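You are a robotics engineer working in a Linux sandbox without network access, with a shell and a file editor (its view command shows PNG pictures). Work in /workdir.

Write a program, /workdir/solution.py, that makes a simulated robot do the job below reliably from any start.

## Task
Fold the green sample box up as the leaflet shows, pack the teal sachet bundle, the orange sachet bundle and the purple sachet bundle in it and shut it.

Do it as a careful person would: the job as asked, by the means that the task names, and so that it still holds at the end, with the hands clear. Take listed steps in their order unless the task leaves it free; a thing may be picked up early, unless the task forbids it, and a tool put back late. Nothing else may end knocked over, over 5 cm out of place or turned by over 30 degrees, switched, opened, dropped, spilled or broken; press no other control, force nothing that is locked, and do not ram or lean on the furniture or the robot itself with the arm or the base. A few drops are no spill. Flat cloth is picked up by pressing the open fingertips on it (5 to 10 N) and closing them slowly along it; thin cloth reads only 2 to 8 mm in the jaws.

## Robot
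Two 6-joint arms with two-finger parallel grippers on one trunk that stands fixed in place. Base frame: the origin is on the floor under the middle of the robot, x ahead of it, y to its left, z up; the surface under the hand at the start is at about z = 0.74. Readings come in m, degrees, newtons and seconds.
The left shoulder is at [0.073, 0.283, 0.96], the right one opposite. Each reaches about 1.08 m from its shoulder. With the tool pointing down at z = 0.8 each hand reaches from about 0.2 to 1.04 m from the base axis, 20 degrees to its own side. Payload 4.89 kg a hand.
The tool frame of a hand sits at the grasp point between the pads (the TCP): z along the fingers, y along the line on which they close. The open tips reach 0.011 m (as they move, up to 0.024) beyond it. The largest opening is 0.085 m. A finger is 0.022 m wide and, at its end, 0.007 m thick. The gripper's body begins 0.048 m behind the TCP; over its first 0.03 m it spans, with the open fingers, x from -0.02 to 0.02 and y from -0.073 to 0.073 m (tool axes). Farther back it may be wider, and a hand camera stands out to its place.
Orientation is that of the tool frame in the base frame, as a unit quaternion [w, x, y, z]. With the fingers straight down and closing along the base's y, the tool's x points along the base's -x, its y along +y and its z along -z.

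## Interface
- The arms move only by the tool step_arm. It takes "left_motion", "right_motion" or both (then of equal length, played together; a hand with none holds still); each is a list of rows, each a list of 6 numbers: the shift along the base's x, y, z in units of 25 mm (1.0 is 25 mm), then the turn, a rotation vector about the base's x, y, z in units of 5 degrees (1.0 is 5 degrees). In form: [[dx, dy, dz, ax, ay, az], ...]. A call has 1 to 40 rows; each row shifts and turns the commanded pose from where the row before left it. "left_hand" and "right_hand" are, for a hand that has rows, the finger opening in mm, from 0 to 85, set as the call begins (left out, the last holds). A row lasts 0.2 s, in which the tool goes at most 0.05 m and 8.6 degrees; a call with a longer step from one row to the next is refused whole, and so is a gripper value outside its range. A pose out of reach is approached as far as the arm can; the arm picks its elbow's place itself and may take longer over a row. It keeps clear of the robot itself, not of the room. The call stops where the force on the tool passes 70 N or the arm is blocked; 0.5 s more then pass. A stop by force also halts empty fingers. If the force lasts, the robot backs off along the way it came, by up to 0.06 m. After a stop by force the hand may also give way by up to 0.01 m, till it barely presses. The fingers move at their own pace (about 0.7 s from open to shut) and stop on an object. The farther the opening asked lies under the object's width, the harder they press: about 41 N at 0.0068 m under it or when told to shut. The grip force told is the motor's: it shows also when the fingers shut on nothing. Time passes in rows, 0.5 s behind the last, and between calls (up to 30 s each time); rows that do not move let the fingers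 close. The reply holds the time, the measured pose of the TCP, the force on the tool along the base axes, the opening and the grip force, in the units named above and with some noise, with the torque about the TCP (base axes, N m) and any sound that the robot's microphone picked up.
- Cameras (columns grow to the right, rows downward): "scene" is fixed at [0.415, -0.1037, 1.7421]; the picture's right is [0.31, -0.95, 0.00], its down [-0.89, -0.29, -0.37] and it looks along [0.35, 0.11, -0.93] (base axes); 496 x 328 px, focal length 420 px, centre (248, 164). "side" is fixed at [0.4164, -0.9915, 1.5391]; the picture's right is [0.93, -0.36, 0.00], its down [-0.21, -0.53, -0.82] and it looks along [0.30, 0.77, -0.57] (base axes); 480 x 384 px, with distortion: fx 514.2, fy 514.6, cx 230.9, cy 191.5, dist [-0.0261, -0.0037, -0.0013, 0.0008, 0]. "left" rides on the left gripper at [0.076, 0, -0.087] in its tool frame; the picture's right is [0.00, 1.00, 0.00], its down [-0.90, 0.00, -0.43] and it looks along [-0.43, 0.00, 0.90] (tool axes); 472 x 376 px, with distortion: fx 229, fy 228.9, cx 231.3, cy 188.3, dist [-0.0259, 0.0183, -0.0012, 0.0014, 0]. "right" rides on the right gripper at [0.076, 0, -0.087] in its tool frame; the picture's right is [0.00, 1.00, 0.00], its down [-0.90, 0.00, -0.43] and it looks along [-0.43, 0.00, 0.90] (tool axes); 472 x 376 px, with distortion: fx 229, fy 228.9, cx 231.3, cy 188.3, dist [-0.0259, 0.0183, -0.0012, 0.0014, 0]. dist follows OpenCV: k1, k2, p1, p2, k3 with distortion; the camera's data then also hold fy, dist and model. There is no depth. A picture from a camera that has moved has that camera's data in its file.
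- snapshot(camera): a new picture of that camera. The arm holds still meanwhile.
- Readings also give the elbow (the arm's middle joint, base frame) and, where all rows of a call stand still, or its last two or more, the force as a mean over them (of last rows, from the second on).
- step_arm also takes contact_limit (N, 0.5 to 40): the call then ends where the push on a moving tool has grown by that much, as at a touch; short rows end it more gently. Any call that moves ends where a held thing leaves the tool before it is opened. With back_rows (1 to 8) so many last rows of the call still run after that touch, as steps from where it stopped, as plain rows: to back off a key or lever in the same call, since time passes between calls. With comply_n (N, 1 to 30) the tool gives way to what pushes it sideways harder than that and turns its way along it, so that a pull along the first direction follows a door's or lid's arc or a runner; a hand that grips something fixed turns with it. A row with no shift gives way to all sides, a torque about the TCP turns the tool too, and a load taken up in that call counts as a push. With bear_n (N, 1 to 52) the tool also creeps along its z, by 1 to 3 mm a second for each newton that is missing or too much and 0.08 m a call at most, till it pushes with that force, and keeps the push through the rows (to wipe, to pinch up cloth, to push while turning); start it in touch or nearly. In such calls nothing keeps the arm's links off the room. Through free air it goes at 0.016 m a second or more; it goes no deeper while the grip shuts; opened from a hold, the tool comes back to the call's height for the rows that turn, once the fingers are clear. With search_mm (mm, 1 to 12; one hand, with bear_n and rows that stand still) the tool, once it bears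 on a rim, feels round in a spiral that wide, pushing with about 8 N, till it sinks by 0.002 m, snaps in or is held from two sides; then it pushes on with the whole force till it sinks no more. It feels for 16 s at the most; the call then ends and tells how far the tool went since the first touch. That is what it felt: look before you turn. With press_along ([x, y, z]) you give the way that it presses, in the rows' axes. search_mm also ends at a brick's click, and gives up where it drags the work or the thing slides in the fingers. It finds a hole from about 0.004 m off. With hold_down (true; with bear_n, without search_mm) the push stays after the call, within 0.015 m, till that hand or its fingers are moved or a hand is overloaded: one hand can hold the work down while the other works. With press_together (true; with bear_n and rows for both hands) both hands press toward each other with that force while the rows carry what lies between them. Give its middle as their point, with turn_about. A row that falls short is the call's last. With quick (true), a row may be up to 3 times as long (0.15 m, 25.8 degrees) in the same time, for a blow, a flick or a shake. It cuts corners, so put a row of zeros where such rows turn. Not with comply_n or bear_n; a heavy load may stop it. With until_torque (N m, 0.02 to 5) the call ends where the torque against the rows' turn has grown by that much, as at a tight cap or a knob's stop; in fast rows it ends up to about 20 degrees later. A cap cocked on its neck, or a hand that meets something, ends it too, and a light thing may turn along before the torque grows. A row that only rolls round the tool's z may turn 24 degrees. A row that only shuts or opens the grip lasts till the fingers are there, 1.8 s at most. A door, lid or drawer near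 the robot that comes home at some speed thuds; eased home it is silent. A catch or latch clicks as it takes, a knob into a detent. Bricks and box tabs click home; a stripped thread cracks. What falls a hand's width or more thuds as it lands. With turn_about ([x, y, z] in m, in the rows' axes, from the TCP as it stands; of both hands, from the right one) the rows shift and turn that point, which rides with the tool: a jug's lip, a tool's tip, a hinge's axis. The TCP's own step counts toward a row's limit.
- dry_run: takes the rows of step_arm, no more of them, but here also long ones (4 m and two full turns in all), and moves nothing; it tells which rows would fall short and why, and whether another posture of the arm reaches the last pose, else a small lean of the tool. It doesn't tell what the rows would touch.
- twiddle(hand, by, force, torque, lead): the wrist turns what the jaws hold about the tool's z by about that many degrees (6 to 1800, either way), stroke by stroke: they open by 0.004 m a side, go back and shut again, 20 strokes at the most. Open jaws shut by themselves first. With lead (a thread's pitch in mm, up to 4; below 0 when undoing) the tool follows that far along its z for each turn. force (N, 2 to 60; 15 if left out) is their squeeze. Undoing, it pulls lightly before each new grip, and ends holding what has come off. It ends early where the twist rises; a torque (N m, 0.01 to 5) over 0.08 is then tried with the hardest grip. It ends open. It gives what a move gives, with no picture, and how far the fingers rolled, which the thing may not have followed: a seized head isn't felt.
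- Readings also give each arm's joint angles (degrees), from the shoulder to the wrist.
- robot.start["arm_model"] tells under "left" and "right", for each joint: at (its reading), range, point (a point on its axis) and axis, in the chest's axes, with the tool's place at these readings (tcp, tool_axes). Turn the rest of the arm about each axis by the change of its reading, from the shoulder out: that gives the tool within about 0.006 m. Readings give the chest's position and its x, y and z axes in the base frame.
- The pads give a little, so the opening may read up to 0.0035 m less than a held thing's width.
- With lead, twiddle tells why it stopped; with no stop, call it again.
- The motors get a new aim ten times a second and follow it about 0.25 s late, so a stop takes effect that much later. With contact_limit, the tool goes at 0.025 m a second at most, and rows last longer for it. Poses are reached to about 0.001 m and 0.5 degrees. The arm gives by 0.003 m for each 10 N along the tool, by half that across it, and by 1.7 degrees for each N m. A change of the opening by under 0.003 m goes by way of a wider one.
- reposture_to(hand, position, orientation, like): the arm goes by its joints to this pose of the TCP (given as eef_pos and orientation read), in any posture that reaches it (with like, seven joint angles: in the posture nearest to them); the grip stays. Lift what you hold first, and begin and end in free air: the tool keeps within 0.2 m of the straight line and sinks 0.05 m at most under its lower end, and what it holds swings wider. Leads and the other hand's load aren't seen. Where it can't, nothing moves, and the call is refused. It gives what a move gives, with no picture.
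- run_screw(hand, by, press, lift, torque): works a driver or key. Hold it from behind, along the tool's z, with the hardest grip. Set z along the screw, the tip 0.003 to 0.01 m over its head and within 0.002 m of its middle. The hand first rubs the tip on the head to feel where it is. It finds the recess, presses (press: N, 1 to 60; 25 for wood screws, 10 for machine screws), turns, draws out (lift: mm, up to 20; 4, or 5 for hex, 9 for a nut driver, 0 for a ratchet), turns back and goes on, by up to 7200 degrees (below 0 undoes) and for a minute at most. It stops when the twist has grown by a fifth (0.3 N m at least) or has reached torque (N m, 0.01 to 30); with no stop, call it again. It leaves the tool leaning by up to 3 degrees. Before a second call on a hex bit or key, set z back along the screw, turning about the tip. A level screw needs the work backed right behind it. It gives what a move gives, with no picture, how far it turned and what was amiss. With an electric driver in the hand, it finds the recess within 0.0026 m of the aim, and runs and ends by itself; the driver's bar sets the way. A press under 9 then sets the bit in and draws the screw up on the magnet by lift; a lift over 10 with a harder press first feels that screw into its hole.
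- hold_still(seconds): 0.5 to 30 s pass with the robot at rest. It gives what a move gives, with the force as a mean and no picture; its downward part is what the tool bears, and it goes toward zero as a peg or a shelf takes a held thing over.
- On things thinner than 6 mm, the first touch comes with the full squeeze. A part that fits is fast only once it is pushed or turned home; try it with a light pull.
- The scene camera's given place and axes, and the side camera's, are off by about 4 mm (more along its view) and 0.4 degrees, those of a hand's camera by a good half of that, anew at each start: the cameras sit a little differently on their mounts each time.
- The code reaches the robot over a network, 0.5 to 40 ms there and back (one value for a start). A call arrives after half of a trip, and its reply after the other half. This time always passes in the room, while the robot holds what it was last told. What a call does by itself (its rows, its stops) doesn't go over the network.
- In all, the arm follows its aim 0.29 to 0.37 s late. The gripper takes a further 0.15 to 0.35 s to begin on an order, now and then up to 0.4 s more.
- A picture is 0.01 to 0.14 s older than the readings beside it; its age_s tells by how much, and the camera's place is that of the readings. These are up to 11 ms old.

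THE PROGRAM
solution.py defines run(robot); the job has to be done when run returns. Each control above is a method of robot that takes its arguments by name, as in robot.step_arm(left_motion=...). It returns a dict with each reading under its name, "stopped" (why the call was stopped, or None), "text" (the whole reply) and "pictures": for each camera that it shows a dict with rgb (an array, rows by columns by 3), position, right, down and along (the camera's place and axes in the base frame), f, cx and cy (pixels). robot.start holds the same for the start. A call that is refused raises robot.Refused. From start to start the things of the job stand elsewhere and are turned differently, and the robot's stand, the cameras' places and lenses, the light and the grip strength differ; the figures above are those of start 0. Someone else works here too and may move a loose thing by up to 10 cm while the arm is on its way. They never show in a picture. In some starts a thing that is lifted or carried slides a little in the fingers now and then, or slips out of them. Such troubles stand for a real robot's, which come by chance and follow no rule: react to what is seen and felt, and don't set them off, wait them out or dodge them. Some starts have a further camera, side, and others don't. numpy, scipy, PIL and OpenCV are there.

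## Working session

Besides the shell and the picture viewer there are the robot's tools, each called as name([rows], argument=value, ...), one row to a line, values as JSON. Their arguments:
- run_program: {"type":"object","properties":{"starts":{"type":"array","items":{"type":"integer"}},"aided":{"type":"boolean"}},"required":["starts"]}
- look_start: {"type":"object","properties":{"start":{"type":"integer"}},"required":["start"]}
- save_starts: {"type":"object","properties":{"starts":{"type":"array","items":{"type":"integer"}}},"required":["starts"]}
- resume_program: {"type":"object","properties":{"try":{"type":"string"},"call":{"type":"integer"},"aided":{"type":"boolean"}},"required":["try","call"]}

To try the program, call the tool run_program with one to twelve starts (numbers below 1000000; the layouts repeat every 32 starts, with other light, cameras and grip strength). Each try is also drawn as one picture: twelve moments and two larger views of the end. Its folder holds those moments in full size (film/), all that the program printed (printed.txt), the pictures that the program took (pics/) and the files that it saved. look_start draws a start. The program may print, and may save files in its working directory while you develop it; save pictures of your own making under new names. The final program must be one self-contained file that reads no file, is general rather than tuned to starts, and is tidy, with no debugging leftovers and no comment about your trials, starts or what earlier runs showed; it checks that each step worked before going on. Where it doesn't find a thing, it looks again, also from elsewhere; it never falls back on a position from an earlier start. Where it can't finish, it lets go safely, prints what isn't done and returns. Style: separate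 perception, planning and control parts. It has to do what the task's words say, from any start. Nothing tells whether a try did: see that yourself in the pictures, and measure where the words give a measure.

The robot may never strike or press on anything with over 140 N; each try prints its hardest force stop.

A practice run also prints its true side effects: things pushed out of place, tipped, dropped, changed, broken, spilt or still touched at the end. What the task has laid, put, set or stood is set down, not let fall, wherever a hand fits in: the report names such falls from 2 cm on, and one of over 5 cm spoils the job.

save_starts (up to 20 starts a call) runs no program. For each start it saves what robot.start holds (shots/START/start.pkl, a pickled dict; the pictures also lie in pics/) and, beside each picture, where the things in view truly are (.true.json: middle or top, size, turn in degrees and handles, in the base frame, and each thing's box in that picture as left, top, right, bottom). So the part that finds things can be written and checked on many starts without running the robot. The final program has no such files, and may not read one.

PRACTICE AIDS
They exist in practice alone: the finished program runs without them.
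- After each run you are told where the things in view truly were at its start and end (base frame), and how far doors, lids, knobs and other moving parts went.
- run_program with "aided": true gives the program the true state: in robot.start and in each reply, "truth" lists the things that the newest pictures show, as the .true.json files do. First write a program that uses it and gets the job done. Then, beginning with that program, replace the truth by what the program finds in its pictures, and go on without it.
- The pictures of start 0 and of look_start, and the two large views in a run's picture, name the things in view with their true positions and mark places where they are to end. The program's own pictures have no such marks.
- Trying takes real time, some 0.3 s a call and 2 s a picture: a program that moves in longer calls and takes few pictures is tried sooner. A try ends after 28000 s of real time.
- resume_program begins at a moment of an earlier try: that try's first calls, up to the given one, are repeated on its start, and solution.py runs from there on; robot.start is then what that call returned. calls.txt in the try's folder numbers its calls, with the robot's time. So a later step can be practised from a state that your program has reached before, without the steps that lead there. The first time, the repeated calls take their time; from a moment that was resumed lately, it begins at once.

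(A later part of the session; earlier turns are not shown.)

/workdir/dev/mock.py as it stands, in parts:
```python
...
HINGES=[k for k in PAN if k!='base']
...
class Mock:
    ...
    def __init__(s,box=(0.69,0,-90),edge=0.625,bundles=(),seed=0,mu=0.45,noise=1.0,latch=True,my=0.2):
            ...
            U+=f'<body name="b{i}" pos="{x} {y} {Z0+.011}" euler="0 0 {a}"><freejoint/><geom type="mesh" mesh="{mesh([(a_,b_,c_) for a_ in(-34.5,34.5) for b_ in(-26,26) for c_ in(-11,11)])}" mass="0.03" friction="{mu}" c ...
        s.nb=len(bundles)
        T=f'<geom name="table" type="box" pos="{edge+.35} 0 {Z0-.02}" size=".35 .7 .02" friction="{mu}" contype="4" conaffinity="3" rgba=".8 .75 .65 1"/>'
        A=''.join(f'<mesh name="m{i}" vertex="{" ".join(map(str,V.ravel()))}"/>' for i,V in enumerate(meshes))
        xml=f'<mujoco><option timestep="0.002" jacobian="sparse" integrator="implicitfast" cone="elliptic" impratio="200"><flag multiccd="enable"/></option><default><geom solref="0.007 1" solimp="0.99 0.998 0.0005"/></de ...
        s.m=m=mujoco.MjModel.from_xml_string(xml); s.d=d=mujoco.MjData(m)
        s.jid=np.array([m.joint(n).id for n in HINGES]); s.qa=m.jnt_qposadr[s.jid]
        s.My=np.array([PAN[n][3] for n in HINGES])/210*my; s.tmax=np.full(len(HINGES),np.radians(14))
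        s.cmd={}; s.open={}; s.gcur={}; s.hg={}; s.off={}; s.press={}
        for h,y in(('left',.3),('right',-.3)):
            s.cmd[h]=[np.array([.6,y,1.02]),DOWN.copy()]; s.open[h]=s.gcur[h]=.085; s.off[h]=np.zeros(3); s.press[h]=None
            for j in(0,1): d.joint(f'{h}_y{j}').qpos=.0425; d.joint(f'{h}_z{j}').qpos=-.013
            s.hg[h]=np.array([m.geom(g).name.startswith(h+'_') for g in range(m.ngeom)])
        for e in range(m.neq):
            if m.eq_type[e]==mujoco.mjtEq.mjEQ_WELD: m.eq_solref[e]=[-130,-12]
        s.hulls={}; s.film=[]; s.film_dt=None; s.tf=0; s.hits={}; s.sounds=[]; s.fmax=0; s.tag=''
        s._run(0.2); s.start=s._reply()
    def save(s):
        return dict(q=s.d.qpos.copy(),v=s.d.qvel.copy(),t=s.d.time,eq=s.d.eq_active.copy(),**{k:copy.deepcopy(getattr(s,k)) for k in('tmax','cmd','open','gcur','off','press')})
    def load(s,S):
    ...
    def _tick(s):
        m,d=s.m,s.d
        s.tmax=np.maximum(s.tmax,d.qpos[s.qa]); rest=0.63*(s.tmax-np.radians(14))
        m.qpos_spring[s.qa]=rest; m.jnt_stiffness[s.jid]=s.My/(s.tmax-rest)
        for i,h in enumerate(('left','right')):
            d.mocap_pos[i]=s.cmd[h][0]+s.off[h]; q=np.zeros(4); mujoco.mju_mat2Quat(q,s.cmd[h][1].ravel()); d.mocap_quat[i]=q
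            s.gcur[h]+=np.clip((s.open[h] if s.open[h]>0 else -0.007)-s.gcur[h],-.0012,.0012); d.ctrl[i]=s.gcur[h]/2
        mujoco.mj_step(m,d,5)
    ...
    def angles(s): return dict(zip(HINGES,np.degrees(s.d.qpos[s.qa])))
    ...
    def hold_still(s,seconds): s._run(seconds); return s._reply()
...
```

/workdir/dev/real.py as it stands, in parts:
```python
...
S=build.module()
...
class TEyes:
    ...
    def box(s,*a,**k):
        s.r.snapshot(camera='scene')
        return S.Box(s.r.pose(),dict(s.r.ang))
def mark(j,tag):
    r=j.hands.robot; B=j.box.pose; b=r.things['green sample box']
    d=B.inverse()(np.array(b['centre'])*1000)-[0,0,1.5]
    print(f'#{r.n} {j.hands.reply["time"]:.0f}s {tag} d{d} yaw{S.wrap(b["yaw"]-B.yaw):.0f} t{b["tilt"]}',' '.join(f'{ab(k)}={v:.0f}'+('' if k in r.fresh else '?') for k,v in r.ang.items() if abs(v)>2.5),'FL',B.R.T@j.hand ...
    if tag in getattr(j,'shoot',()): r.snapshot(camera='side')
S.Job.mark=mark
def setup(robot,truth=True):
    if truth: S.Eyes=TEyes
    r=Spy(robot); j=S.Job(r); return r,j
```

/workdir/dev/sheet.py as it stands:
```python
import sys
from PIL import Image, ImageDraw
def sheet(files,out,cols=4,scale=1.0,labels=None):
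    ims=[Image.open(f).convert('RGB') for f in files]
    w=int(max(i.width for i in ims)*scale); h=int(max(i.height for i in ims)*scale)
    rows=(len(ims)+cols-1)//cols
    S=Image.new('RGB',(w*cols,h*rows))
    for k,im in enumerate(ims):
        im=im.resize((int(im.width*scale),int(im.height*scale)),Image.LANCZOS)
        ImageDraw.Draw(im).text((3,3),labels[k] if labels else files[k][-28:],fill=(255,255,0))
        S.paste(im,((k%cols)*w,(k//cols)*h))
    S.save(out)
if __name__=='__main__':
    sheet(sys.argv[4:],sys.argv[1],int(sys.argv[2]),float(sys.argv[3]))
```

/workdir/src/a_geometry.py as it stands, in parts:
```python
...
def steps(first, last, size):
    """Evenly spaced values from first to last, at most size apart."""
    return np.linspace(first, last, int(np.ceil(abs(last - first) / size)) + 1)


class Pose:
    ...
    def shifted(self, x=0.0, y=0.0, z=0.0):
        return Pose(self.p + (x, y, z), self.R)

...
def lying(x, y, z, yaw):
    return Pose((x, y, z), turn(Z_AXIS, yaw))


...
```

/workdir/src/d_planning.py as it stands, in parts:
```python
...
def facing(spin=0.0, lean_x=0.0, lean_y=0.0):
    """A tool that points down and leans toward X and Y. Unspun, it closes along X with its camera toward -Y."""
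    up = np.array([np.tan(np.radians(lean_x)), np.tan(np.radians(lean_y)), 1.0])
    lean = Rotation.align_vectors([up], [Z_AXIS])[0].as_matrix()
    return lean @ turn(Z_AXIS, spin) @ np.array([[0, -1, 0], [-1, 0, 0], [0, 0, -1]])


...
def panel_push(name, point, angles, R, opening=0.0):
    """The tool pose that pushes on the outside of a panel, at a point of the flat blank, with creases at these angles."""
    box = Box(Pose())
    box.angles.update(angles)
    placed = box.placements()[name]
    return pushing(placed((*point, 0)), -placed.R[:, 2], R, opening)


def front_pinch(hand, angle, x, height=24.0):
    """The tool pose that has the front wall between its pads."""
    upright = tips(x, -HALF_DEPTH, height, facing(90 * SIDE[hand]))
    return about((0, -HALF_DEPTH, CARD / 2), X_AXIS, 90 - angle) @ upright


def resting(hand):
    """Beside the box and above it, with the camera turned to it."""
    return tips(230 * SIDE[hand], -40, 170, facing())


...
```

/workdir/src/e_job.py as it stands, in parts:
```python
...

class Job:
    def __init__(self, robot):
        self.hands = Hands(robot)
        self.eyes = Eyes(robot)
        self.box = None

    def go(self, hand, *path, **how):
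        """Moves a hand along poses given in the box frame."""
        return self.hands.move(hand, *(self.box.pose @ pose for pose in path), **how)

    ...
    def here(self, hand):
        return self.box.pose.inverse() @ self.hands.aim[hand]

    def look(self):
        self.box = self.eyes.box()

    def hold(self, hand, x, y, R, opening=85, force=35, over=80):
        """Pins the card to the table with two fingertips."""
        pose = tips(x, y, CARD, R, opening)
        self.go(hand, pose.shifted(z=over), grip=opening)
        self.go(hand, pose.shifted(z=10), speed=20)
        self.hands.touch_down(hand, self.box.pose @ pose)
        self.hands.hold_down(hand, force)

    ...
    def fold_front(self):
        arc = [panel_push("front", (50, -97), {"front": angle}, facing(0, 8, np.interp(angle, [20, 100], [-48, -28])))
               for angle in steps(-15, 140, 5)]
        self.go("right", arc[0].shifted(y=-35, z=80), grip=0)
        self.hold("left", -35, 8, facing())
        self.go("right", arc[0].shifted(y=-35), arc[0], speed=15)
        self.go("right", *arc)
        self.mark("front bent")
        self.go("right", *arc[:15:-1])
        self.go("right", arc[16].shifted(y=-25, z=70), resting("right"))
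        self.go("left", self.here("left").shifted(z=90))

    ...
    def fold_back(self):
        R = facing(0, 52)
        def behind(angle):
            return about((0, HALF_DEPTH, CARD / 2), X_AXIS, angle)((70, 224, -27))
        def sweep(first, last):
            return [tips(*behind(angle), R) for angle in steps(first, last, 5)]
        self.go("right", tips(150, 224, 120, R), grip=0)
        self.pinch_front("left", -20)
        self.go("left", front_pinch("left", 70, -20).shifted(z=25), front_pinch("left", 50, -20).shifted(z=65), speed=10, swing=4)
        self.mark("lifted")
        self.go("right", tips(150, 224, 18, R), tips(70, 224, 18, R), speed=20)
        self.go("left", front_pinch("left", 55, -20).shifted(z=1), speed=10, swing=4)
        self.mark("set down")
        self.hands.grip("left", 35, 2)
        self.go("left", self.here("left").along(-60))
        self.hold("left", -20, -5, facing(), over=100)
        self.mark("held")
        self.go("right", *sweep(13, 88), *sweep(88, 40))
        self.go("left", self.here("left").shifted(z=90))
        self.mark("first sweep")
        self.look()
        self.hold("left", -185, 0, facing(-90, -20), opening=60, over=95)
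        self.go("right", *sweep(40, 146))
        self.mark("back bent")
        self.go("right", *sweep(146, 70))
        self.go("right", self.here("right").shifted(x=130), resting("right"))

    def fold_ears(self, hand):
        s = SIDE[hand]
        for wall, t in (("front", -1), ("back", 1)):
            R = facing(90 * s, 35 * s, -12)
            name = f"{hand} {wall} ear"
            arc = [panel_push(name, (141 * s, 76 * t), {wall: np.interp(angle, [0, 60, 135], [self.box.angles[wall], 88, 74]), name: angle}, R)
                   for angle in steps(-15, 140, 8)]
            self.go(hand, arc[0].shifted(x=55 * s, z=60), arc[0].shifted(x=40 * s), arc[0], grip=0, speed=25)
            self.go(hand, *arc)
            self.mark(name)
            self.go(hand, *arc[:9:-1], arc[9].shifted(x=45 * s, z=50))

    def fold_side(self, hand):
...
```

View /workdir/runs/018_start22/film.png

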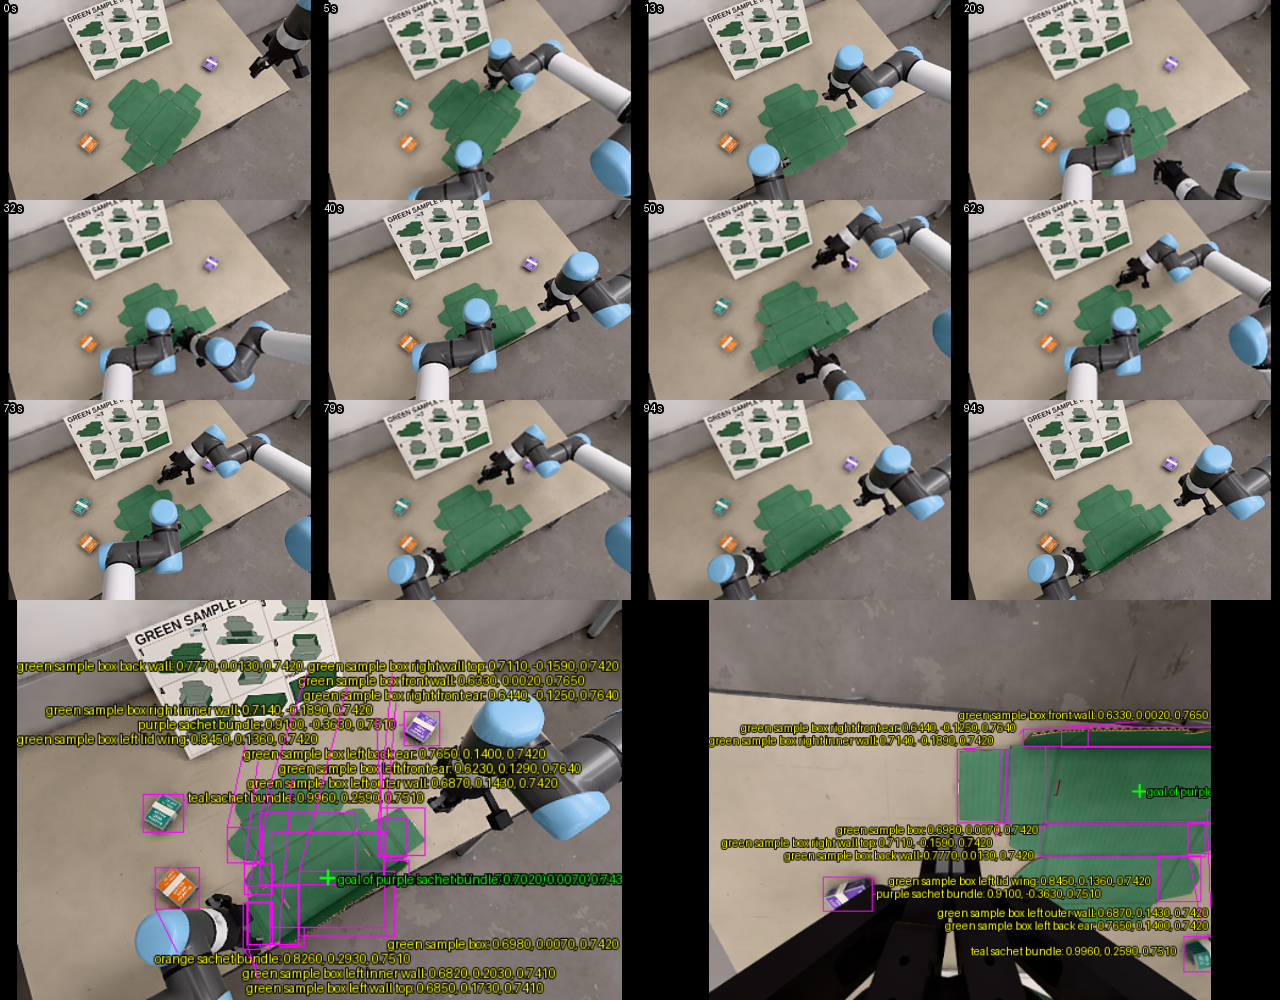

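```bash
cd /workdir; cat runs/015_start0/printed.txt | cut -c1-130 | grep -v '   M'; ls runs/018_start22/pics; cat runs/018_start22/calls.txt | tr '\n' ';'; python3 dev/sheet.py dev/a.png 2 1.5 runs/018_start22/pics/*side.png
```

```text
8 slid r [-52.4  -4.9 -10.7] F [1.6 2.3 6.9]   (array([-33., -26.,   1.]), -81.0, 0)
18 hold l [-20.8  18.5  -1.1] F [-2.3 -6.6 31.1]   (array([0., 0., 1.]), -81.0, 0)
23 push y-96.1 z9.5 F[  2.9 -10.2  -2. ] a16.7 M0.170
25       back y-97.4 z2.6 F[  3.4 -11.3  13.4] a9.5 M-0.603
28 push y-96.6 z8.2 F[-1.1 -5.5 -3.3] a15.2 M0.186
30       back y-98.7 z2.1 F[ 2.3 -4.5 11.5] a7.5 M-0.540
34 push y-96.4 z13.0 F[ 1.5 -5.4 -3.4] a18.9 M0.213
36       back y-97.9 z2.3 F[ 2.5 -7.5 13.7] a8.6 M-0.630
39 push y-95.2 z16.3 F[-1.5 -6.2 -3.1] a22.7 M0.226
41       back y-97.5 z2.6 F[ 2.8 -6.  16.9] a9.9 M-0.771
44 push y-91.4 z22.6 F[ 0.3 -7.3 -1.8] a30.6 M0.226
46       back y-97.1 z2.9 F[ 2.3 -5.7 18.3] a14.3 M-0.827
50 push y-82.5 z31.1 F[-1.2 -6.6 -0.3] a44.5 M0.207
52       back y-98.4 z2.6 F[ 0.1 -7.4 17.3] a21.7 M-0.804
56 push y-69.1 z39.6 F[-0.3 -4.4 -2.3] a61.6 M0.209
58       back y-97.3 z2.5 F[ 3.3 -5.7 19.3] a31.2 M-0.879
63 push y-54.3 z40.4 F[-0.1 -7.6  1.4] a80.5 M0.290
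65       back y-97.7 z2.7 F[-0.3 -4.8 16.7] a41.9 M-0.766
75 wait y-97.7 z2.6 F[-0.3 -4.3 17.2] a41.9 M-0.788
75 l l [-20.4  17.4  -0.8] F [-0.4 -0.9 43.1]  fw=41.9 (array([0., 0., 1.]), -80.0, 0)
93 bent r [ 40.1 -47.6  22.5] F [ 0.1 -0.   3.8]  fw=99.7 (array([0., 1., 1.]), -80.0, 0)
95    ret r [ 40.9 -56.7  22.1] F [-0.7 -1.2  7.6]  fw=74.8 (array([ 1., -0.,  1.]), -80.0, 0)
99    free r [ 39.2 -70.5  68.2] F [-0.7  0.1 -0.1]  fw=52.7 (array([0., 7., 2.]), -79.0, 0)
110 bent r [ 39.6 -42.9  22.6] F [-0.2  0.   1.9]  fw=109.5 (array([-2.,  1.,  2.]), -79.0, 0)
112    ret r [ 40.  -53.3  23.6] F [2.2 1.6 6.1]  fw=84.7 (array([-1.,  0.,  1.]), -79.0, 0)
115    free r [ 39.  -58.9  72.1] F [-0.   0.3 -0.4]  fw=59.9 (array([-1.,  8.,  2.]), -78.0, 0)
126 bent r [ 42.  -41.5  21. ] F [-1.1 -0.4  6.7]  fw=119.6 (array([ 1., -1.,  1.]), -78.0, 0)
128    ret r [ 39.4 -48.5  23.8] F [ 1.7 -1.1 12.7]  fw=95.0 (array([-2.,  1.,  1.]), -78.0, 0)
132    free r [ 40.3 -44.3  71.8] F [0.8 0.1 0.8]  fw=66.5 (array([-1., 10.,  2.]), -77.0, 0)
142 bent r [ 41.4 -38.3  18.4] F [-0.1 -0.6  1.6]  fw=129.7 (array([-0., -1.,  2.]), -77.0, 0)
144    ret r [ 39.4 -46.7  22.7] F [-0.3  1.5  4. ]  fw=104.9 (array([-1., -1.,  1.]), -77.0, 0)
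148    free r [ 41.5 -30.3  72.4] F [-1.1 -0.2 -0.2]  fw=72.9 (array([-2., 11.,  2.]), -76.0, 0)
159 bent r [ 41.6 -38.1  17.4] F [-0.   1.   4.8]  fw=134.8 (array([ 1., -2.,  1.]), -76.0, 0)
160    ret r [ 41.6 -39.2  17.4] F [-0.   2.3  5.2]  fw=135.0 (array([ 2., -4.,  1.]), -76.0, 0)
164    free r [ 39.5 -21.2  66.3] F [0.3 0.1 0. ]  fw=78.2 (array([ 2., 20.,  2.]), -74.0, 0)
184 wait r [ 39.  -21.   66.6] F [ 0.1  0.1 -0. ]  fw=78.2 (array([ 2., 20.,  2.]), -74.0, 0)
000_left.json
000_left.png
000_right.json
000_right.png
000_scene.json
000_scene.png
000_side.json
000_side.png
001_scene.json
001_scene.png
012_scene.json
012_scene.png
027_scene.json
027_scene.png
035_side.json
035_side.png
038_side.json
038_side.png
047_side.json
047_side.png
051_scene.json
051_scene.png
059_side.json
059_side.png
063_scene.json
063_scene.png
1 0.1 s snapshot;2 2.7 s step_arm;3 3.9 s step_arm;4 5.3 s step_arm;5 6.8 s step_arm;6 8.0 s step_arm;7 11.2 s step_arm;8 12.2 s step_arm;9 13.4 s step_arm;10 13.4 s snapshot;11 15.5 s step_arm;12 16.9 s step_arm;13 18.3 s step_arm;14 19.9 s step_arm;15 22.0 s step_arm;16 25.2 s step_arm;17 32.2 s step_arm;18 36.0 s step_arm;19 38.4 s step_arm;20 39.6 s step_arm;21 39.6 s snapshot;22 41.8 s step_arm;23 44.7 s step_arm;24 46.1 s step_arm;25 48.1 s step_arm;26 50.3 s step_arm;27 50.3 s snapshot;28 53.0 s step_arm;29 55.0 s step_arm;30 55.0 s snapshot;31 56.6 s step_arm;32 57.6 s step_arm;33 60.6 s step_arm;34 62.1 s step_arm;35 63.8 s step_arm;36 66.0 s step_arm;37 66.0 s snapshot;38 72.0 s step_arm;39 73.2 s step_arm;40 73.2 s snapshot;41 76.0 s step_arm;42 77.6 s step_arm;43 78.9 s step_arm;44 81.7 s step_arm;45 86.9 s step_arm;46 86.9 s snapshot;47 90.9 s step_arm;48 93.7 s step_arm;49 93.7 s snapshot;
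```

View /workdir/dev/a.png

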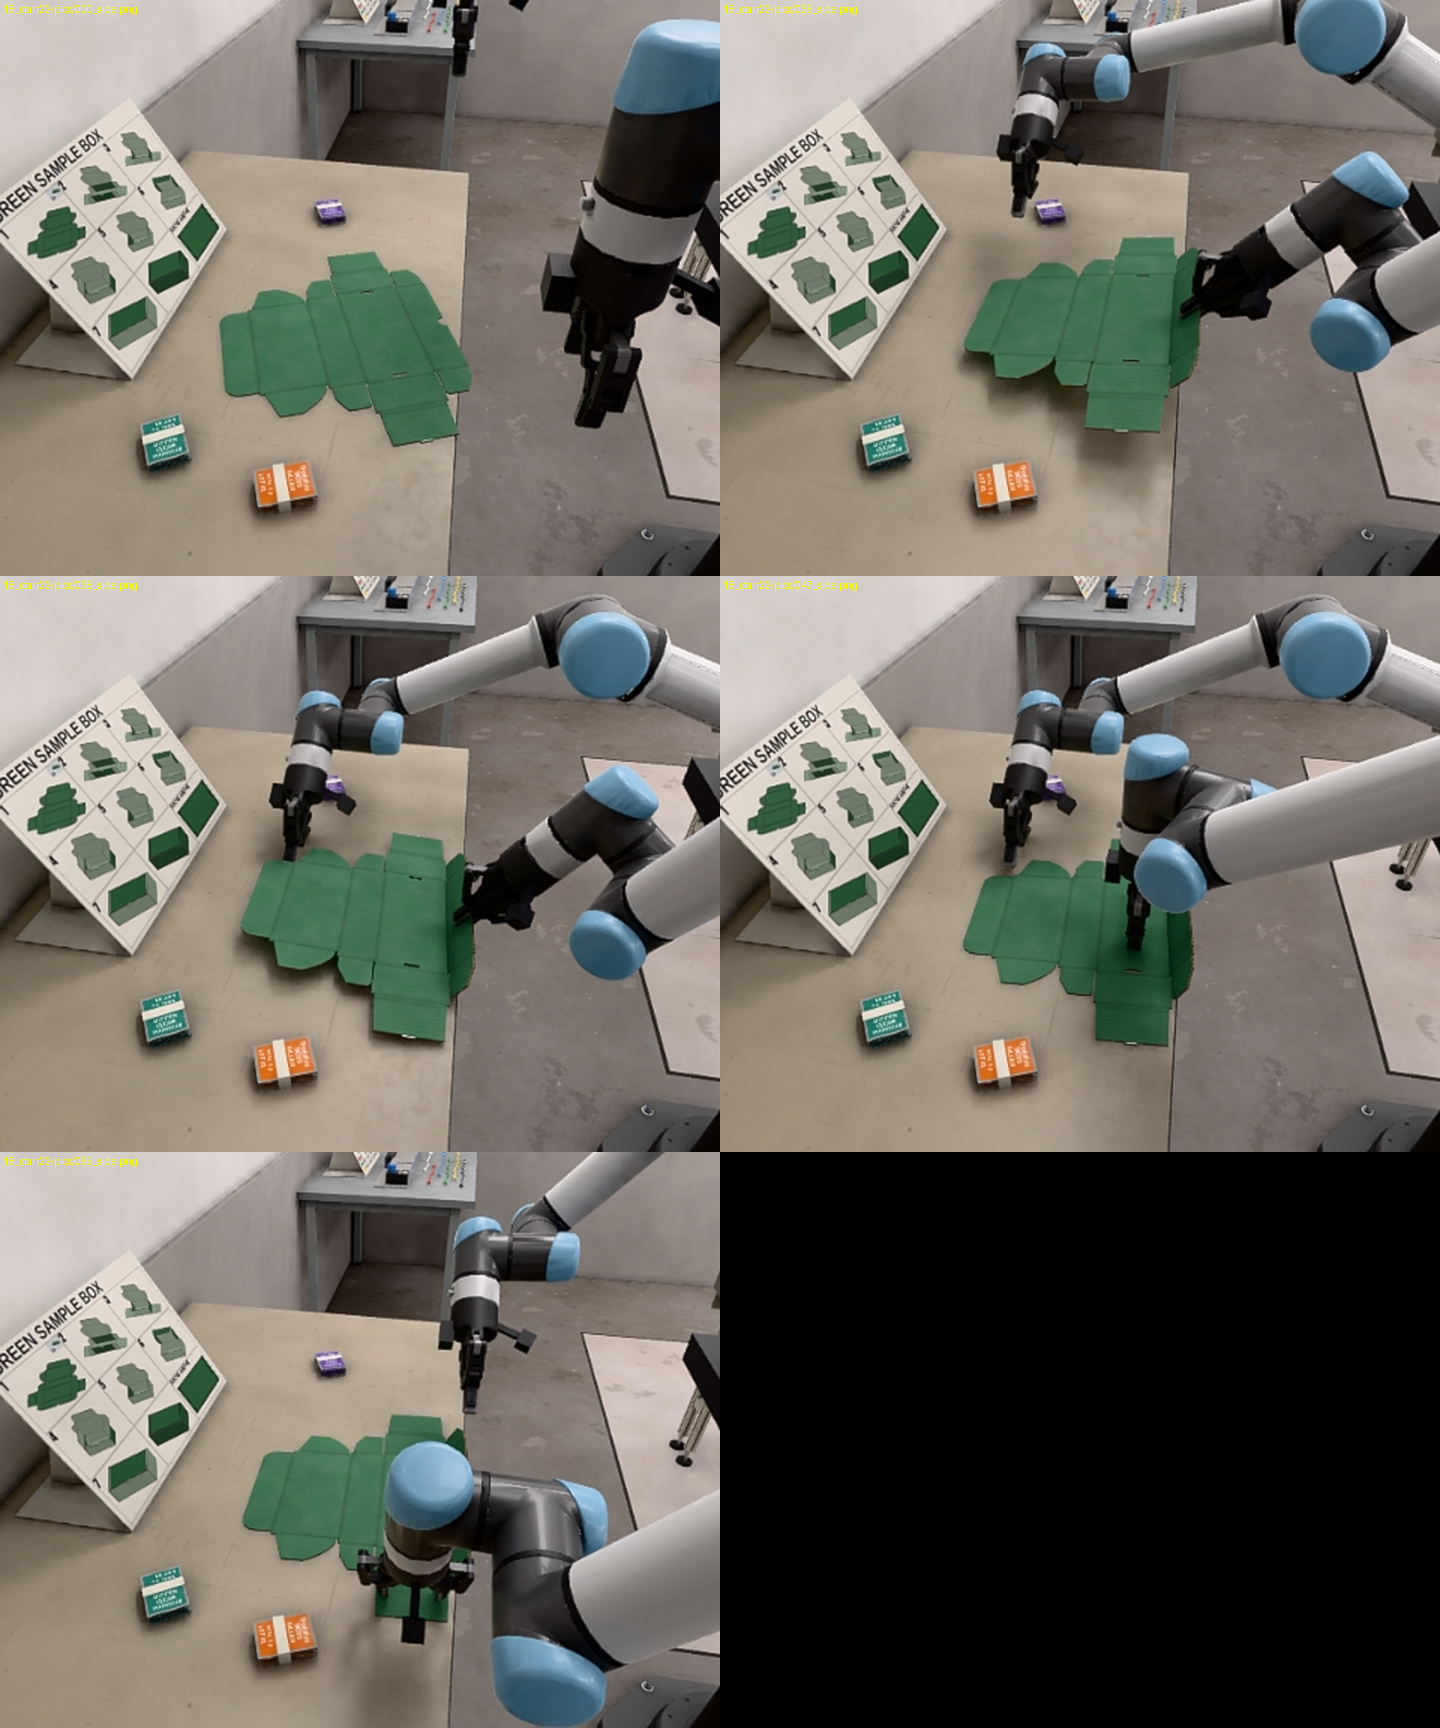

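```bash
cd /workdir && cat > solution.py <<'E'
import sys; sys.path.insert(0,"/workdir/dev")
from real import *
def run(robot):
    r,j=setup(robot); j.box=S.Box(S.lying(695,-1,740,-90.5))
    def arc(a,b,d=5): return [S.panel_push("front", (50, -97), {"front": angle}, S.facing(0, 8, np.interp(angle, [20, 100], [-48, -28]))) for angle in S.steps(a,b,d)]
    def fw(): return r.ang['front']
    out=[]
    for a in range(130,45,-10): j.go('right',*arc(a+10,a)[1:]); out.append((a,fw()))
    print(out)
    for dwell in (0,3,10,30):
        j.go('right',*arc(50,141))
        if dwell: j.hands.reply=r.hold_still(seconds=dwell)
        a=fw(); j.go('right',*arc(141,50)); b=fw(); j.hands.reply=r.hold_still(seconds=3); print('dwell',dwell,a,b,fw())
    j.go('right',*arc(50,148)); j.mark('hard'); j.go('right',*arc(148,50)); print('hard',fw())
    j.go('right',*arc(50,95)); j.go('right',*arc(95,50)); print('95',fw())
E
```

```text
(no output)
```

resume_program(try="018_start22", call=17, aided=true)

```text
start 22: the program ran to its end; ended at 151 s after 28 calls; force stops 0; side effects: sample is still touched; picture: runs/019_start22/film.png
truly, at the start (base frame, m): green sample box middle [0.752, -0.021, 0.741], turned -67.0 degrees; teal sachet bundle middle [0.996, 0.259, 0.751], turned 124.0 degrees; green sample box inside top [0.756, -0.02, 0.743], turned -67.0 degrees; orange sachet bundle middle [0.826, 0.293, 0.751], turned -156.0 degrees; purple sachet bundle middle [0.91, -0.363, 0.751], turned 117.0 degrees; green sample box left inner wall middle [0.675, 0.16, 0.741], turned to 0.0 degrees (shut 90.0, open 0.0); green sample box left wall top middle [0.686, 0.132, 0.741], turned to 0.0 degrees (shut 90.0, open 0.0); green sample box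 left front ear middle [0.631, 0.065, 0.741], turned to -0.0 degrees (shut 90.0, open 0.0); green sample box left outer wall middle [0.698, 0.104, 0.741], turned to -0.0 degrees (shut 90.0, open 0.0); green sample box left back ear middle [0.773, 0.126, 0.741], turned to 0.0 degrees (shut 90.0, open 0.0); green sample box right front ear middle [0.731, -0.169, 0.741], turned to -0.0 degrees (shut 90.0, open 0.0); green sample box right inner wall middle [0.829, -0.202, 0.741], turned to 0.0 degrees (shut 90.0, open 0.0); green sample box right wall top middle [0.818, -0.175, 0.741], turned to 0.0 degrees (shut 90.0, open 0.0); green sample box right outer wall middle [0.805, -0.146, 0.741], turned to -0.0 degrees (shut 90.0, open 0.0); green sample box left lid wing middle [0.85, 0.148, 0.741], turned to 0.0 degrees (shut 90.0, open 0.0); green sample box front wall middle [0.679, -0.052, 0.741], turned to 0.0 degrees (shut 90.0, open 0.0)
truly, at the end (base frame, m): green sample box middle [0.699, -0.002, 0.741], turned -90.0 degrees; teal sachet bundle middle [0.996, 0.259, 0.751], turned 124.0 degrees; green sample box inside top [0.703, -0.002, 0.743], turned -90.0 degrees; orange sachet bundle middle [0.826, 0.293, 0.751], turned -156.0 degrees; purple sachet bundle middle [0.91, -0.363, 0.751], turned 117.0 degrees; green sample box front wall middle [0.644, -0.002, 0.769], turned to 82.1 degrees (shut 90.0, open 0.0); green sample box back wall middle [0.779, -0.003, 0.741], turned to 0.0 degrees (shut 90.0, open 0.0); green sample box right front ear middle [0.644, -0.129, 0.767], turned to -1.0 degrees (shut 90.0, open 0.0); green sample box left outer wall middle [0.7, 0.134, 0.742], turned to 0.1 degrees (shut 90.0, open 0.0); green sample box left front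 ear middle [0.645, 0.125, 0.767], turned to -1.0 degrees (shut 90.0, open 0.0); green sample box left back ear middle [0.778, 0.125, 0.742], turned to 0.1 degrees (shut 90.0, open 0.0); green sample box left wall top middle [0.7, 0.165, 0.742], turned to -0.0 degrees (shut 90.0, open 0.0); green sample box right outer wall middle [0.699, -0.138, 0.742], turned to 0.0 degrees (shut 90.0, open 0.0); green sample box lid middle [0.856, -0.003, 0.742], turned to -0.0 degrees (shut 90.0, open 0.0); green sample box left inner wall middle [0.7, 0.195, 0.742], turned to -0.0 degrees (shut 90.0, open 0.0); green sample box right wall top middle [0.699, -0.169, 0.742], turned to 0.0 degrees (shut 90.0, open 0.0)
truly, parts that move: green sample box left inner wall turns from 90 (shut) to 0 (open) degrees: 0 at the start, 0 to 0 on the way, -0 at the end; green sample box left wall top turns from 90 (shut) to 0 (open) degrees: 0 at the start, 0 to 0 on the way, -0 at the end; green sample box left front ear turns from 90 (shut) to 0 (open) degrees: -0 at the start, -11.2 to -0 on the way, -1 at the end; green sample box left outer wall turns from 90 (shut) to 0 (open) degrees: -0 at the start, -0 to 0.1 on the way, 0.1 at the end; green sample box left back ear turns from 90 (shut) to 0 (open) degrees: 0 at the start, 0 to 0.1 on the way, 0.1 at the end; green sample box right front ear turns from 90 (shut) to 0 (open) degrees: -0 at the start, -11.2 to -0 on the way, -1 at the end; green sample box right inner wall turns from 90 (shut) to 0 (open) degrees: 0 at the start, 0 to 0 on the way, 0 at the end; green sample box right wall top turns from 90 (shut) to 0 (open) degrees: 0 at the start, 0 to 0.1 on the way, 0 at the end
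[(130, 129.2), (120, 119.2), (110, 108.1), (100, 95.5), (90, 87.6), (80, 77.0), (70, 70.0), (60, 70.0), (50, 70.0)]
dwell 0 136.9 74.1 74.1
dwell 3 137.5 80.2 80.2
dwell 10 136.8 81.1 81.1
dwell 30 135.7 81.1 81.1
#25 141s hard d[ 1.   4.  -0.5] yaw0 t0 front=141 lfe=-11 rfe=-11 FL [-2.   0.1 36. ] FR [  0.7 -10.8   4. ]
hard 82.1
95 82.1
```

```bash
cd /workdir && python3 - <<'E'
p='/workdir/src/e_job.py'; s=open(p).read()
s=s.replace('''        self.mark("front bent")''','''        self.hands.wait(CREASING)
        self.mark("front bent")''').replace('''        self.mark("back bent")''','''        self.hands.wait(CREASING)
        self.mark("back bent")''').replace('''            self.mark(name)''','''            self.hands.wait(CREASING)
            self.mark(name)''')
s=s.replace("steps(-15, 140, 5)","steps(-15, 142, 5)").replace('front_pinch("left", 50, -20).shifted(z=65)','front_pinch("left", 50, -20).shifted(z=80)').replace('front_pinch("left", 55, -20).shifted(z=1)','front_pinch("left", 62, -20).shifted(z=1)')
s=s.replace("class Job:","CREASING = 4.0                            # seconds for which a crease is kept bent, so that it takes a set\n\n\nclass Job:")
open(p,'w').write(s)
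p='/workdir/src/c_control.py'; s=open(p).read()
s+='''
    def wait(self, seconds):
        self.reply = self.robot.hold_still(seconds=seconds)
'''
open(p,'w').write(s)
p='/workdir/dev/mock.py'; s=open(p).read()
s=s.replace("rest=0.63*(s.tmax-np.radians(14))","s.rest=rest=s.rest+np.maximum(0,0.665*(d.qpos[s.qa]-np.radians(14))-s.rest)*0.01/1.2").replace("s.cmd={}; s.open={}","s.rest=np.zeros(len(HINGES)); s.cmd={}; s.open={}").replace("('tmax','cmd'","('tmax','rest','cmd'")
open(p,'w').write(s)
E
cat > solution.py <<'E'
import sys; sys.path.insert(0,"/workdir/dev")
from real import *
def run(robot):
    r,j=setup(robot); j.look()
    j.shoot=('lifted','held','back bent','right back ear')
    j.fold_front(); j.look(); j.mark('S1')
    j.fold_back(); j.look(); j.mark('S2')
    if r.ang['back']<60: return
    j.fold_ears('right')
    j.go('left',j.here('left').shifted(z=90),S.resting('left')); j.look()
    j.hold('right',45,-5,S.facing(),over=100)
    j.fold_ears('left')
    j.go('right',j.here('right').shifted(z=100),S.resting('right'));j.go('left',S.resting('left')); j.look(); j.mark('S3')
E
```

```text
(no output)
```

resume_program(try="018_start22", call=10, aided=true)

```text
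start 22: the program ran to its end; ended at 187 s after 67 calls; force stops 0; side effects: none; picture: runs/020_start22/film.png
truly, at the start (base frame, m): green sample box middle [0.752, -0.021, 0.741], turned -67.0 degrees; teal sachet bundle middle [0.996, 0.259, 0.751], turned 124.0 degrees; green sample box inside top [0.756, -0.02, 0.743], turned -67.0 degrees; orange sachet bundle middle [0.826, 0.293, 0.751], turned -156.0 degrees; purple sachet bundle middle [0.91, -0.363, 0.751], turned 117.0 degrees; green sample box left inner wall middle [0.675, 0.16, 0.741], turned to 0.0 degrees (shut 90.0, open 0.0); green sample box left wall top middle [0.686, 0.132, 0.741], turned to 0.0 degrees (shut 90.0, open 0.0); green sample box left front ear middle [0.631, 0.065, 0.741], turned to -0.0 degrees (shut 90.0, open 0.0); green sample box left outer wall middle [0.698, 0.104, 0.741], turned to -0.0 degrees (shut 90.0, open 0.0); green sample box left back ear middle [0.773, 0.126, 0.741], turned to 0.0 degrees (shut 90.0, open 0.0); green sample box right front ear middle [0.731, -0.169, 0.741], turned to -0.0 degrees (shut 90.0, open 0.0); green sample box right inner wall middle [0.829, -0.202, 0.741], turned to 0.0 degrees (shut 90.0, open 0.0); green sample box right wall top middle [0.818, -0.175, 0.741], turned to 0.0 degrees (shut 90.0, open 0.0); green sample box right outer wall middle [0.805, -0.146, 0.741], turned to -0.0 degrees (shut 90.0, open 0.0); green sample box left lid wing middle [0.85, 0.148, 0.741], turned to 0.0 degrees (shut 90.0, open 0.0); green sample box front wall middle [0.679, -0.052, 0.741], turned to 0.0 degrees (shut 90.0, open 0.0)
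truly, at the end (base frame, m): green sample box middle [0.694, 0.005, 0.741], turned -89.0 degrees; teal sachet bundle middle [0.996, 0.259, 0.751], turned 124.0 degrees; green sample box inside top [0.698, 0.005, 0.743], turned -89.0 degrees; orange sachet bundle middle [0.826, 0.293, 0.751], turned -156.0 degrees; purple sachet bundle middle [0.91, -0.363, 0.751], turned 117.0 degrees; green sample box right inner wall middle [0.699, -0.192, 0.742], turned to 0.0 degrees (shut 90.0, open 0.0); green sample box right lid wing middle [0.783, -0.11, 0.841], turned to 0.0 degrees (shut 90.0, open 0.0); green sample box right front ear middle [0.661, -0.105, 0.772], turned to 78.7 degrees (shut 90.0, open 0.0); green sample box right wall top middle [0.698, -0.162, 0.742], turned to 0.0 degrees (shut 90.0, open 0.0); green sample box left lid wing middle [0.777, 0.124, 0.841], turned to 0.0 degrees (shut 90.0, open 0.0); green sample box left inner wall middle [0.689, 0.202, 0.742], turned to 0.9 degrees (shut 90.0, open 0.0); green sample box left front ear middle [0.656, 0.112, 0.772], turned to 81.5 degrees (shut 90.0, open 0.0); green sample box right outer wall middle [0.697, -0.131, 0.742], turned to 0.1 degrees (shut 90.0, open 0.0); green sample box right back ear middle [0.736, -0.103, 0.773], turned to 78.7 degrees (shut 90.0, open 0.0); green sample box left wall top middle [0.69, 0.172, 0.742], turned to -1.0 degrees (shut 90.0, open 0.0); green sample box left back ear middle [0.731, 0.115, 0.773], turned to 79.0 degrees (shut 90.0, open 0.0)
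truly, parts that move: green sample box left inner wall turns from 90 (shut) to 0 (open) degrees: 0 at the start, 0 to 1.1 on the way, 0.9 at the end; green sample box left wall top turns from 90 (shut) to 0 (open) degrees: 0 at the start, -1 to 0 on the way, -1 at the end; green sample box left front ear turns from 90 (shut) to 0 (open) degrees: -0 at the start, -4.4 to 141.9 on the way, 81.5 at the end; green sample box left outer wall turns from 90 (shut) to 0 (open) degrees: -0 at the start, -0.1 to 0.3 on the way, 0.1 at the end; green sample box left back ear turns from 90 (shut) to 0 (open) degrees: 0 at the start, -0.3 to 137 on the way, 79 at the end; green sample box right front ear turns from 90 (shut) to 0 (open) degrees: -0 at the start, -4.4 to 136.6 on the way, 78.7 at the end; green sample box right inner wall turns from 90 (shut) to 0 (open) degrees: 0 at the start, 0 to 0 on the way, 0 at the end; green sample box right wall top turns from 90 (shut) to 0 (open) degrees: 0 at the start, 0 to 0.1 on the way, 0 at the end
#9 38s front bent d[-0.   2.3 -0.5] yaw1 t0 front=137 lfe=-4 rfe=-4 FL [-1.3 -2.9 33.5] FR [ 0.5 -6.1  2. ]
#13 46s S1 d[-0.4 -0.2  0.5] yaw0 t0 front=79 FL [ 0.9 -0.4  0. ] FR [-0.5  0.3 -0.3]
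#18 57s lifted d[-0.4 -0.2 80.5] yaw0 t0 front=51 FL [-0.1 -0.1 -0.2] FR [-1.1 -0.4  0. ]
#21 63s set down d[-0.4 -1.2 13.5] yaw0 t13 front=74 FL [0.4 0.9 0.5] FR [ 1.  -1.1 -0.6]
#27 73s held d[-2.4 -1.2 -0.5] yaw2 t0 front=71 back=10 lid=7 FL [-2.6 -5.6 26.1] FR [ 0.8  0.6 -0.9]
#30 81s first sweep d[-3.4 -1.2  0.5] yaw2 t0 front=71 back=38 FL [0.2 0.  0.3] FR [ 0.8  0.5 -0.3]
#37 100s back bent d[-2.4 -3.   0.5] yaw0 t0 front=71 back=37? lid=7 FL [ 1.4 -4.3 33.5] FR [0.3 0.4 0.9]
#41 107s S2 d[-0.1 -0.4  0.5] yaw0 t0 front=71 back=76 FL [ 0.9 -5.2 35.6] FR [-0.3  0.2  0. ]
#44 120s right front ear d[-0.   0.6  0.5] yaw0 t0 front=74 back=76? rfe=136 FL [ 1.5 -4.4 35.3] FR [0.6 0.4 0.2]
#48 136s right back ear d[-0.   0.6  0.5] yaw0 t0 front=74? back=70 rfe=79 rbe=137 FL [ 1.3 -4.4 35.1] FR [ 0.7 -0.3  0.1]
   STOP stopped in row 3 (left hand): the held thing left the tool; the commanded pose is now the measured one
#59 161s left front ear d[-0.7 -0.6 -0.5] yaw-1 t0 front=78 back=70 lfe=142 rfe=79 rbe=79 FL [-0.6  0.9  0.5] FR [ 2.5 -8.1 35.1]
#63 177s left back ear d[-0.7  0.4 -0.5] yaw-1 t0 front=78 back=71 lfe=82 lbe=137 rfe=79 rbe=79 FL [-0.8 -0.1  0.4] FR [ 1.8 -6.2 34.2]
#67 187s S3 d[ 0.1 -0.1 -0.5] yaw0 t0 front=78? back=70? lfe=82 lbe=79 rfe=79 rbe=79 FL [-0.  -0.4  0.7] FR [-1.2 -0.6 -0.4]
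```

```bash
cd /workdir && python3 - <<'E'
p='/workdir/dev/real.py'; s=open(p).read()
s=s.replace("""    r=j.hands.robot; B=j.box.pose; b=""","""    r=j.hands.robot
    if tag in getattr(j,'shoot',()):
        for c in getattr(j,'cams',('side',)): r.snapshot(camera=c); fr=r.fresh|(fr if c!=getattr(j,'cams',('side',))[0] else set())
        r.fresh=fr
    B=j.box.pose; b=""").replace("""    if tag in getattr(j,'shoot',()): r.snapshot(camera='side')\n""","")
open(p,'w').write(s)
E
cat > solution.py <<'E'
import sys; sys.path.insert(0,"/workdir/dev")
from real import *
def run(robot):
    r,j=setup(robot); r.snapshot(camera='side'); j.look(); r.ang['front']=78; j.box.angles['front']=78
    j.shoot=('under','raised','over','straddle','c2','squeezed','side done'); j.cams=('side','right')
    j.fold_side('right')
E
```

```text
(no output)
```

resume_program(try="020_start22", call=77, aided=true)

```text
start 22: the program ran to its end; ended at 224 s after 35 calls; force stops 0; side effects: none; picture: runs/021_start22/film.png
truly, at the start (base frame, m): green sample box middle [0.752, -0.021, 0.741], turned -67.0 degrees; teal sachet bundle middle [0.996, 0.259, 0.751], turned 124.0 degrees; green sample box inside top [0.756, -0.02, 0.743], turned -67.0 degrees; orange sachet bundle middle [0.826, 0.293, 0.751], turned -156.0 degrees; purple sachet bundle middle [0.91, -0.363, 0.751], turned 117.0 degrees; green sample box left inner wall middle [0.675, 0.16, 0.741], turned to 0.0 degrees (shut 90.0, open 0.0); green sample box left wall top middle [0.686, 0.132, 0.741], turned to 0.0 degrees (shut 90.0, open 0.0); green sample box left front ear middle [0.631, 0.065, 0.741], turned to -0.0 degrees (shut 90.0, open 0.0); green sample box left outer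 wall middle [0.698, 0.104, 0.741], turned to -0.0 degrees (shut 90.0, open 0.0); green sample box left back ear middle [0.773, 0.126, 0.741], turned to 0.0 degrees (shut 90.0, open 0.0); green sample box right front ear middle [0.731, -0.169, 0.741], turned to -0.0 degrees (shut 90.0, open 0.0); green sample box right inner wall middle [0.829, -0.202, 0.741], turned to 0.0 degrees (shut 90.0, open 0.0); green sample box right wall top middle [0.818, -0.175, 0.741], turned to 0.0 degrees (shut 90.0, open 0.0); green sample box right outer wall middle [0.805, -0.146, 0.741], turned to -0.0 degrees (shut 90.0, open 0.0); green sample box left lid wing middle [0.85, 0.148, 0.741], turned to 0.0 degrees (shut 90.0, open 0.0); green sample box front wall middle [0.679, -0.052, 0.741], turned to 0.0 degrees (shut 90.0, open 0.0)
truly, at the end (base frame, m): green sample box middle [0.695, 0.003, 0.741], turned -89.0 degrees; teal sachet bundle middle [0.996, 0.259, 0.751], turned 124.0 degrees; green sample box inside top [0.699, 0.003, 0.743], turned -89.0 degrees; orange sachet bundle middle [0.826, 0.293, 0.751], turned -156.0 degrees; purple sachet bundle middle [0.91, -0.363, 0.751], turned 117.0 degrees; green sample box right inner wall middle [0.696, -0.123, 0.806], turned to 62.1 degrees (shut 90.0, open 0.0); green sample box right wall top middle [0.697, -0.143, 0.786], turned to 30.7 degrees (shut 90.0, open 0.0); green sample box right front ear middle [0.661, -0.106, 0.771], turned to 78.8 degrees (shut 90.0, open 0.0); green sample box right back ear middle [0.737, -0.105, 0.774], turned to 78.7 degrees (shut 90.0, open 0.0); green sample box right outer wall middle [0.696, -0.124, 0.762], turned to 47.5 degrees (shut 90.0, open 0.0); green sample box right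 lid wing middle [0.788, -0.112, 0.839], turned to 0.0 degrees (shut 90.0, open 0.0); green sample box front wall middle [0.638, 0.003, 0.768], turned to 79.0 degrees (shut 90.0, open 0.0); green sample box lid middle [0.787, 0.004, 0.838], turned to 0.0 degrees (shut 90.0, open 0.0); green sample box back wall middle [0.757, 0.004, 0.767], turned to 67.2 degrees (shut 90.0, open 0.0); green sample box tuck flap middle [0.815, 0.005, 0.907], turned to 1.3 degrees (shut 90.0, open 0.0); green sample box left inner wall middle [0.693, 0.2, 0.743], turned to 0.8 degrees (shut 90.0, open 0.0)
truly, parts that move: green sample box left inner wall turns from 90 (shut) to 0 (open) degrees: 0 at the start, 0 to 1.1 on the way, 0.8 at the end; green sample box left wall top turns from 90 (shut) to 0 (open) degrees: 0 at the start, -1 to 0 on the way, -1 at the end; green sample box left front ear turns from 90 (shut) to 0 (open) degrees: -0 at the start, -4.4 to 141.2 on the way, 81.1 at the end; green sample box left outer wall turns from 90 (shut) to 0 (open) degrees: -0 at the start, -0.1 to 0.9 on the way, 0.9 at the end; green sample box left back ear turns from 90 (shut) to 0 (open) degrees: 0 at the start, -0.3 to 135.8 on the way, 77.8 at the end; green sample box right front ear turns from 90 (shut) to 0 (open) degrees: -0 at the start, -4.4 to 136.6 on the way, 78.8 at the end; green sample box right inner wall turns from 90 (shut) to 0 (open) degrees: 0 at the start, 0 to 112.9 on the way, 62.1 at the end; green sample box right wall top turns from 90 (shut) to 0 (open) degrees: 0 at the start, 0 to 63.9 on the way, 30.7 at the end
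#10 199s under d[-4.9 -2.  40.5] yaw0 t9 front=57 back=70 lfe=81 lbe=78 rfe=79 rbe=79 ro=3 FL [-11.1  -2.4  -0.6] FR [10.7  2.6  0. ]
#11 200s down d[ 1.2  0.9 -0.5] yaw0 t0 front=88 back=69 lfe=81 lbe=78 rfe=79 rbe=79 ro=13 rt=9 ri=8 FL [-2.8 -0.1  4.4] FR [ 0.9  0.2 -0.1]
#14 204s raised d[ 1.2  0.9 -0.5] yaw0 t0 front=88 back=69 lfe=81 lbe=78 rfe=88 rbe=86 ro=82 rt=6 ri=5 FL [-0.3 -1.1  5.9] FR [1.  0.1 0.1]
#18 208s over d[ 0.2  0.9 -0.5] yaw0 t0 front=88 back=69 lfe=81 lbe=78 rfe=90 rbe=93 ro=90 rt=39 ri=13 FL [-2.9 -1.2  4.5] FR [3.  1.4 1.8]
#21 210s straddle d[ 0.2  0.9 -0.5] yaw0 t0 front=88 back=69 lfe=81 lbe=78 rfe=90 rbe=100 ro=90 rt=64 ri=43 FL [-1.   0.1  4. ] FR [-0.2  0.3  3.8]
#22 212s c1 d[ 0.2  0.9 -0.5] yaw0 t0 front=88 back=69 lfe=81 lbe=78 rfe=90 rbe=95 ro=90 rt=53 ri=80 FL [-2.1  0.2  3.8] FR [-0.1  0.   3. ]
#25 213s c2 d[ 2.2  0.9 -0.5] yaw0 t0 front=88 back=69 lfe=81 lbe=78 rfe=89 rbe=89 ro=89 rt=46 ri=104 FL [ 1.3 -0.2  4.2] FR [ 3.3 -1.   9.3]
#26 214s closing d[ 2.2  0.9 -0.5] yaw0 t0 front=88 back=69 lfe=81 lbe=78 rfe=89 rbe=89 ro=89 rt=43 ri=112 FL [3.2 2.2 3.5] FR [-8.1 -2.5 13.4]
#29 216s squeezed d[ 2.2  0.9 -0.5] yaw0 t0 front=88 back=68 lfe=81 lbe=78 rfe=89 rbe=89 ro=89 rt=42 ri=113 FL [2.4 1.2 3.6] FR [-8.  -1.9 13.3]
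   STOP stopped in row 4 (right hand): the held thing left the tool; the commanded pose is now the measured one
#35 224s side done d[ 2.2  0.9 -0.5] yaw0 t0 front=79 back=67 lfe=81? lbe=78? rfe=79 rbe=79 ro=48 rt=31 ri=62 FL [-0.3 -1.3  0.7] FR [-0.7 -0.3  0.6]
```

```bash
cd /workdir; ls runs/021_start22/pics/*.png | xargs -n1 basename | tr '\n' ' '; cat > dev/crop.py <<'E'
import sys,cv2,numpy as np
# crop.py out cols scale x0 y0 x1 y1 files
o,c,s=sys.argv[1],int(sys.argv[2]),float(sys.argv[3]); x0,y0,x1,y1=map(int,sys.argv[4:8]); I=[]
for f in sys.argv[8:]:
    i=cv2.resize(cv2.imread(f)[y0:y1,x0:x1],None,fx=s,fy=s,interpolation=cv2.INTER_CUBIC); cv2.putText(i,f.split('/')[-1],(2,12),0,.4,(0,255,255),1); I.append(i)
while len(I)%c: I.append(I[0]*0)
cv2.imwrite(o,np.vstack([np.hstack(I[k:k+c]) for k in range(0,len(I),c)]))
E
python3 dev/crop.py dev/a.png 4 0.85 0 0 472 376 $(ls runs/021_start22/pics/*right.png | tail -7) $(ls runs/021_start22/pics/*side.png | tail -2 | head -1)
```

```text
104_scene.png 105_side.png 106_scene.png 114_side.png 115_right.png 118_side.png 119_right.png 122_side.png 123_right.png 126_side.png 127_right.png 130_side.png 131_right.png 134_side.png 135_right.png 141_side.png 142_right.png 
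```

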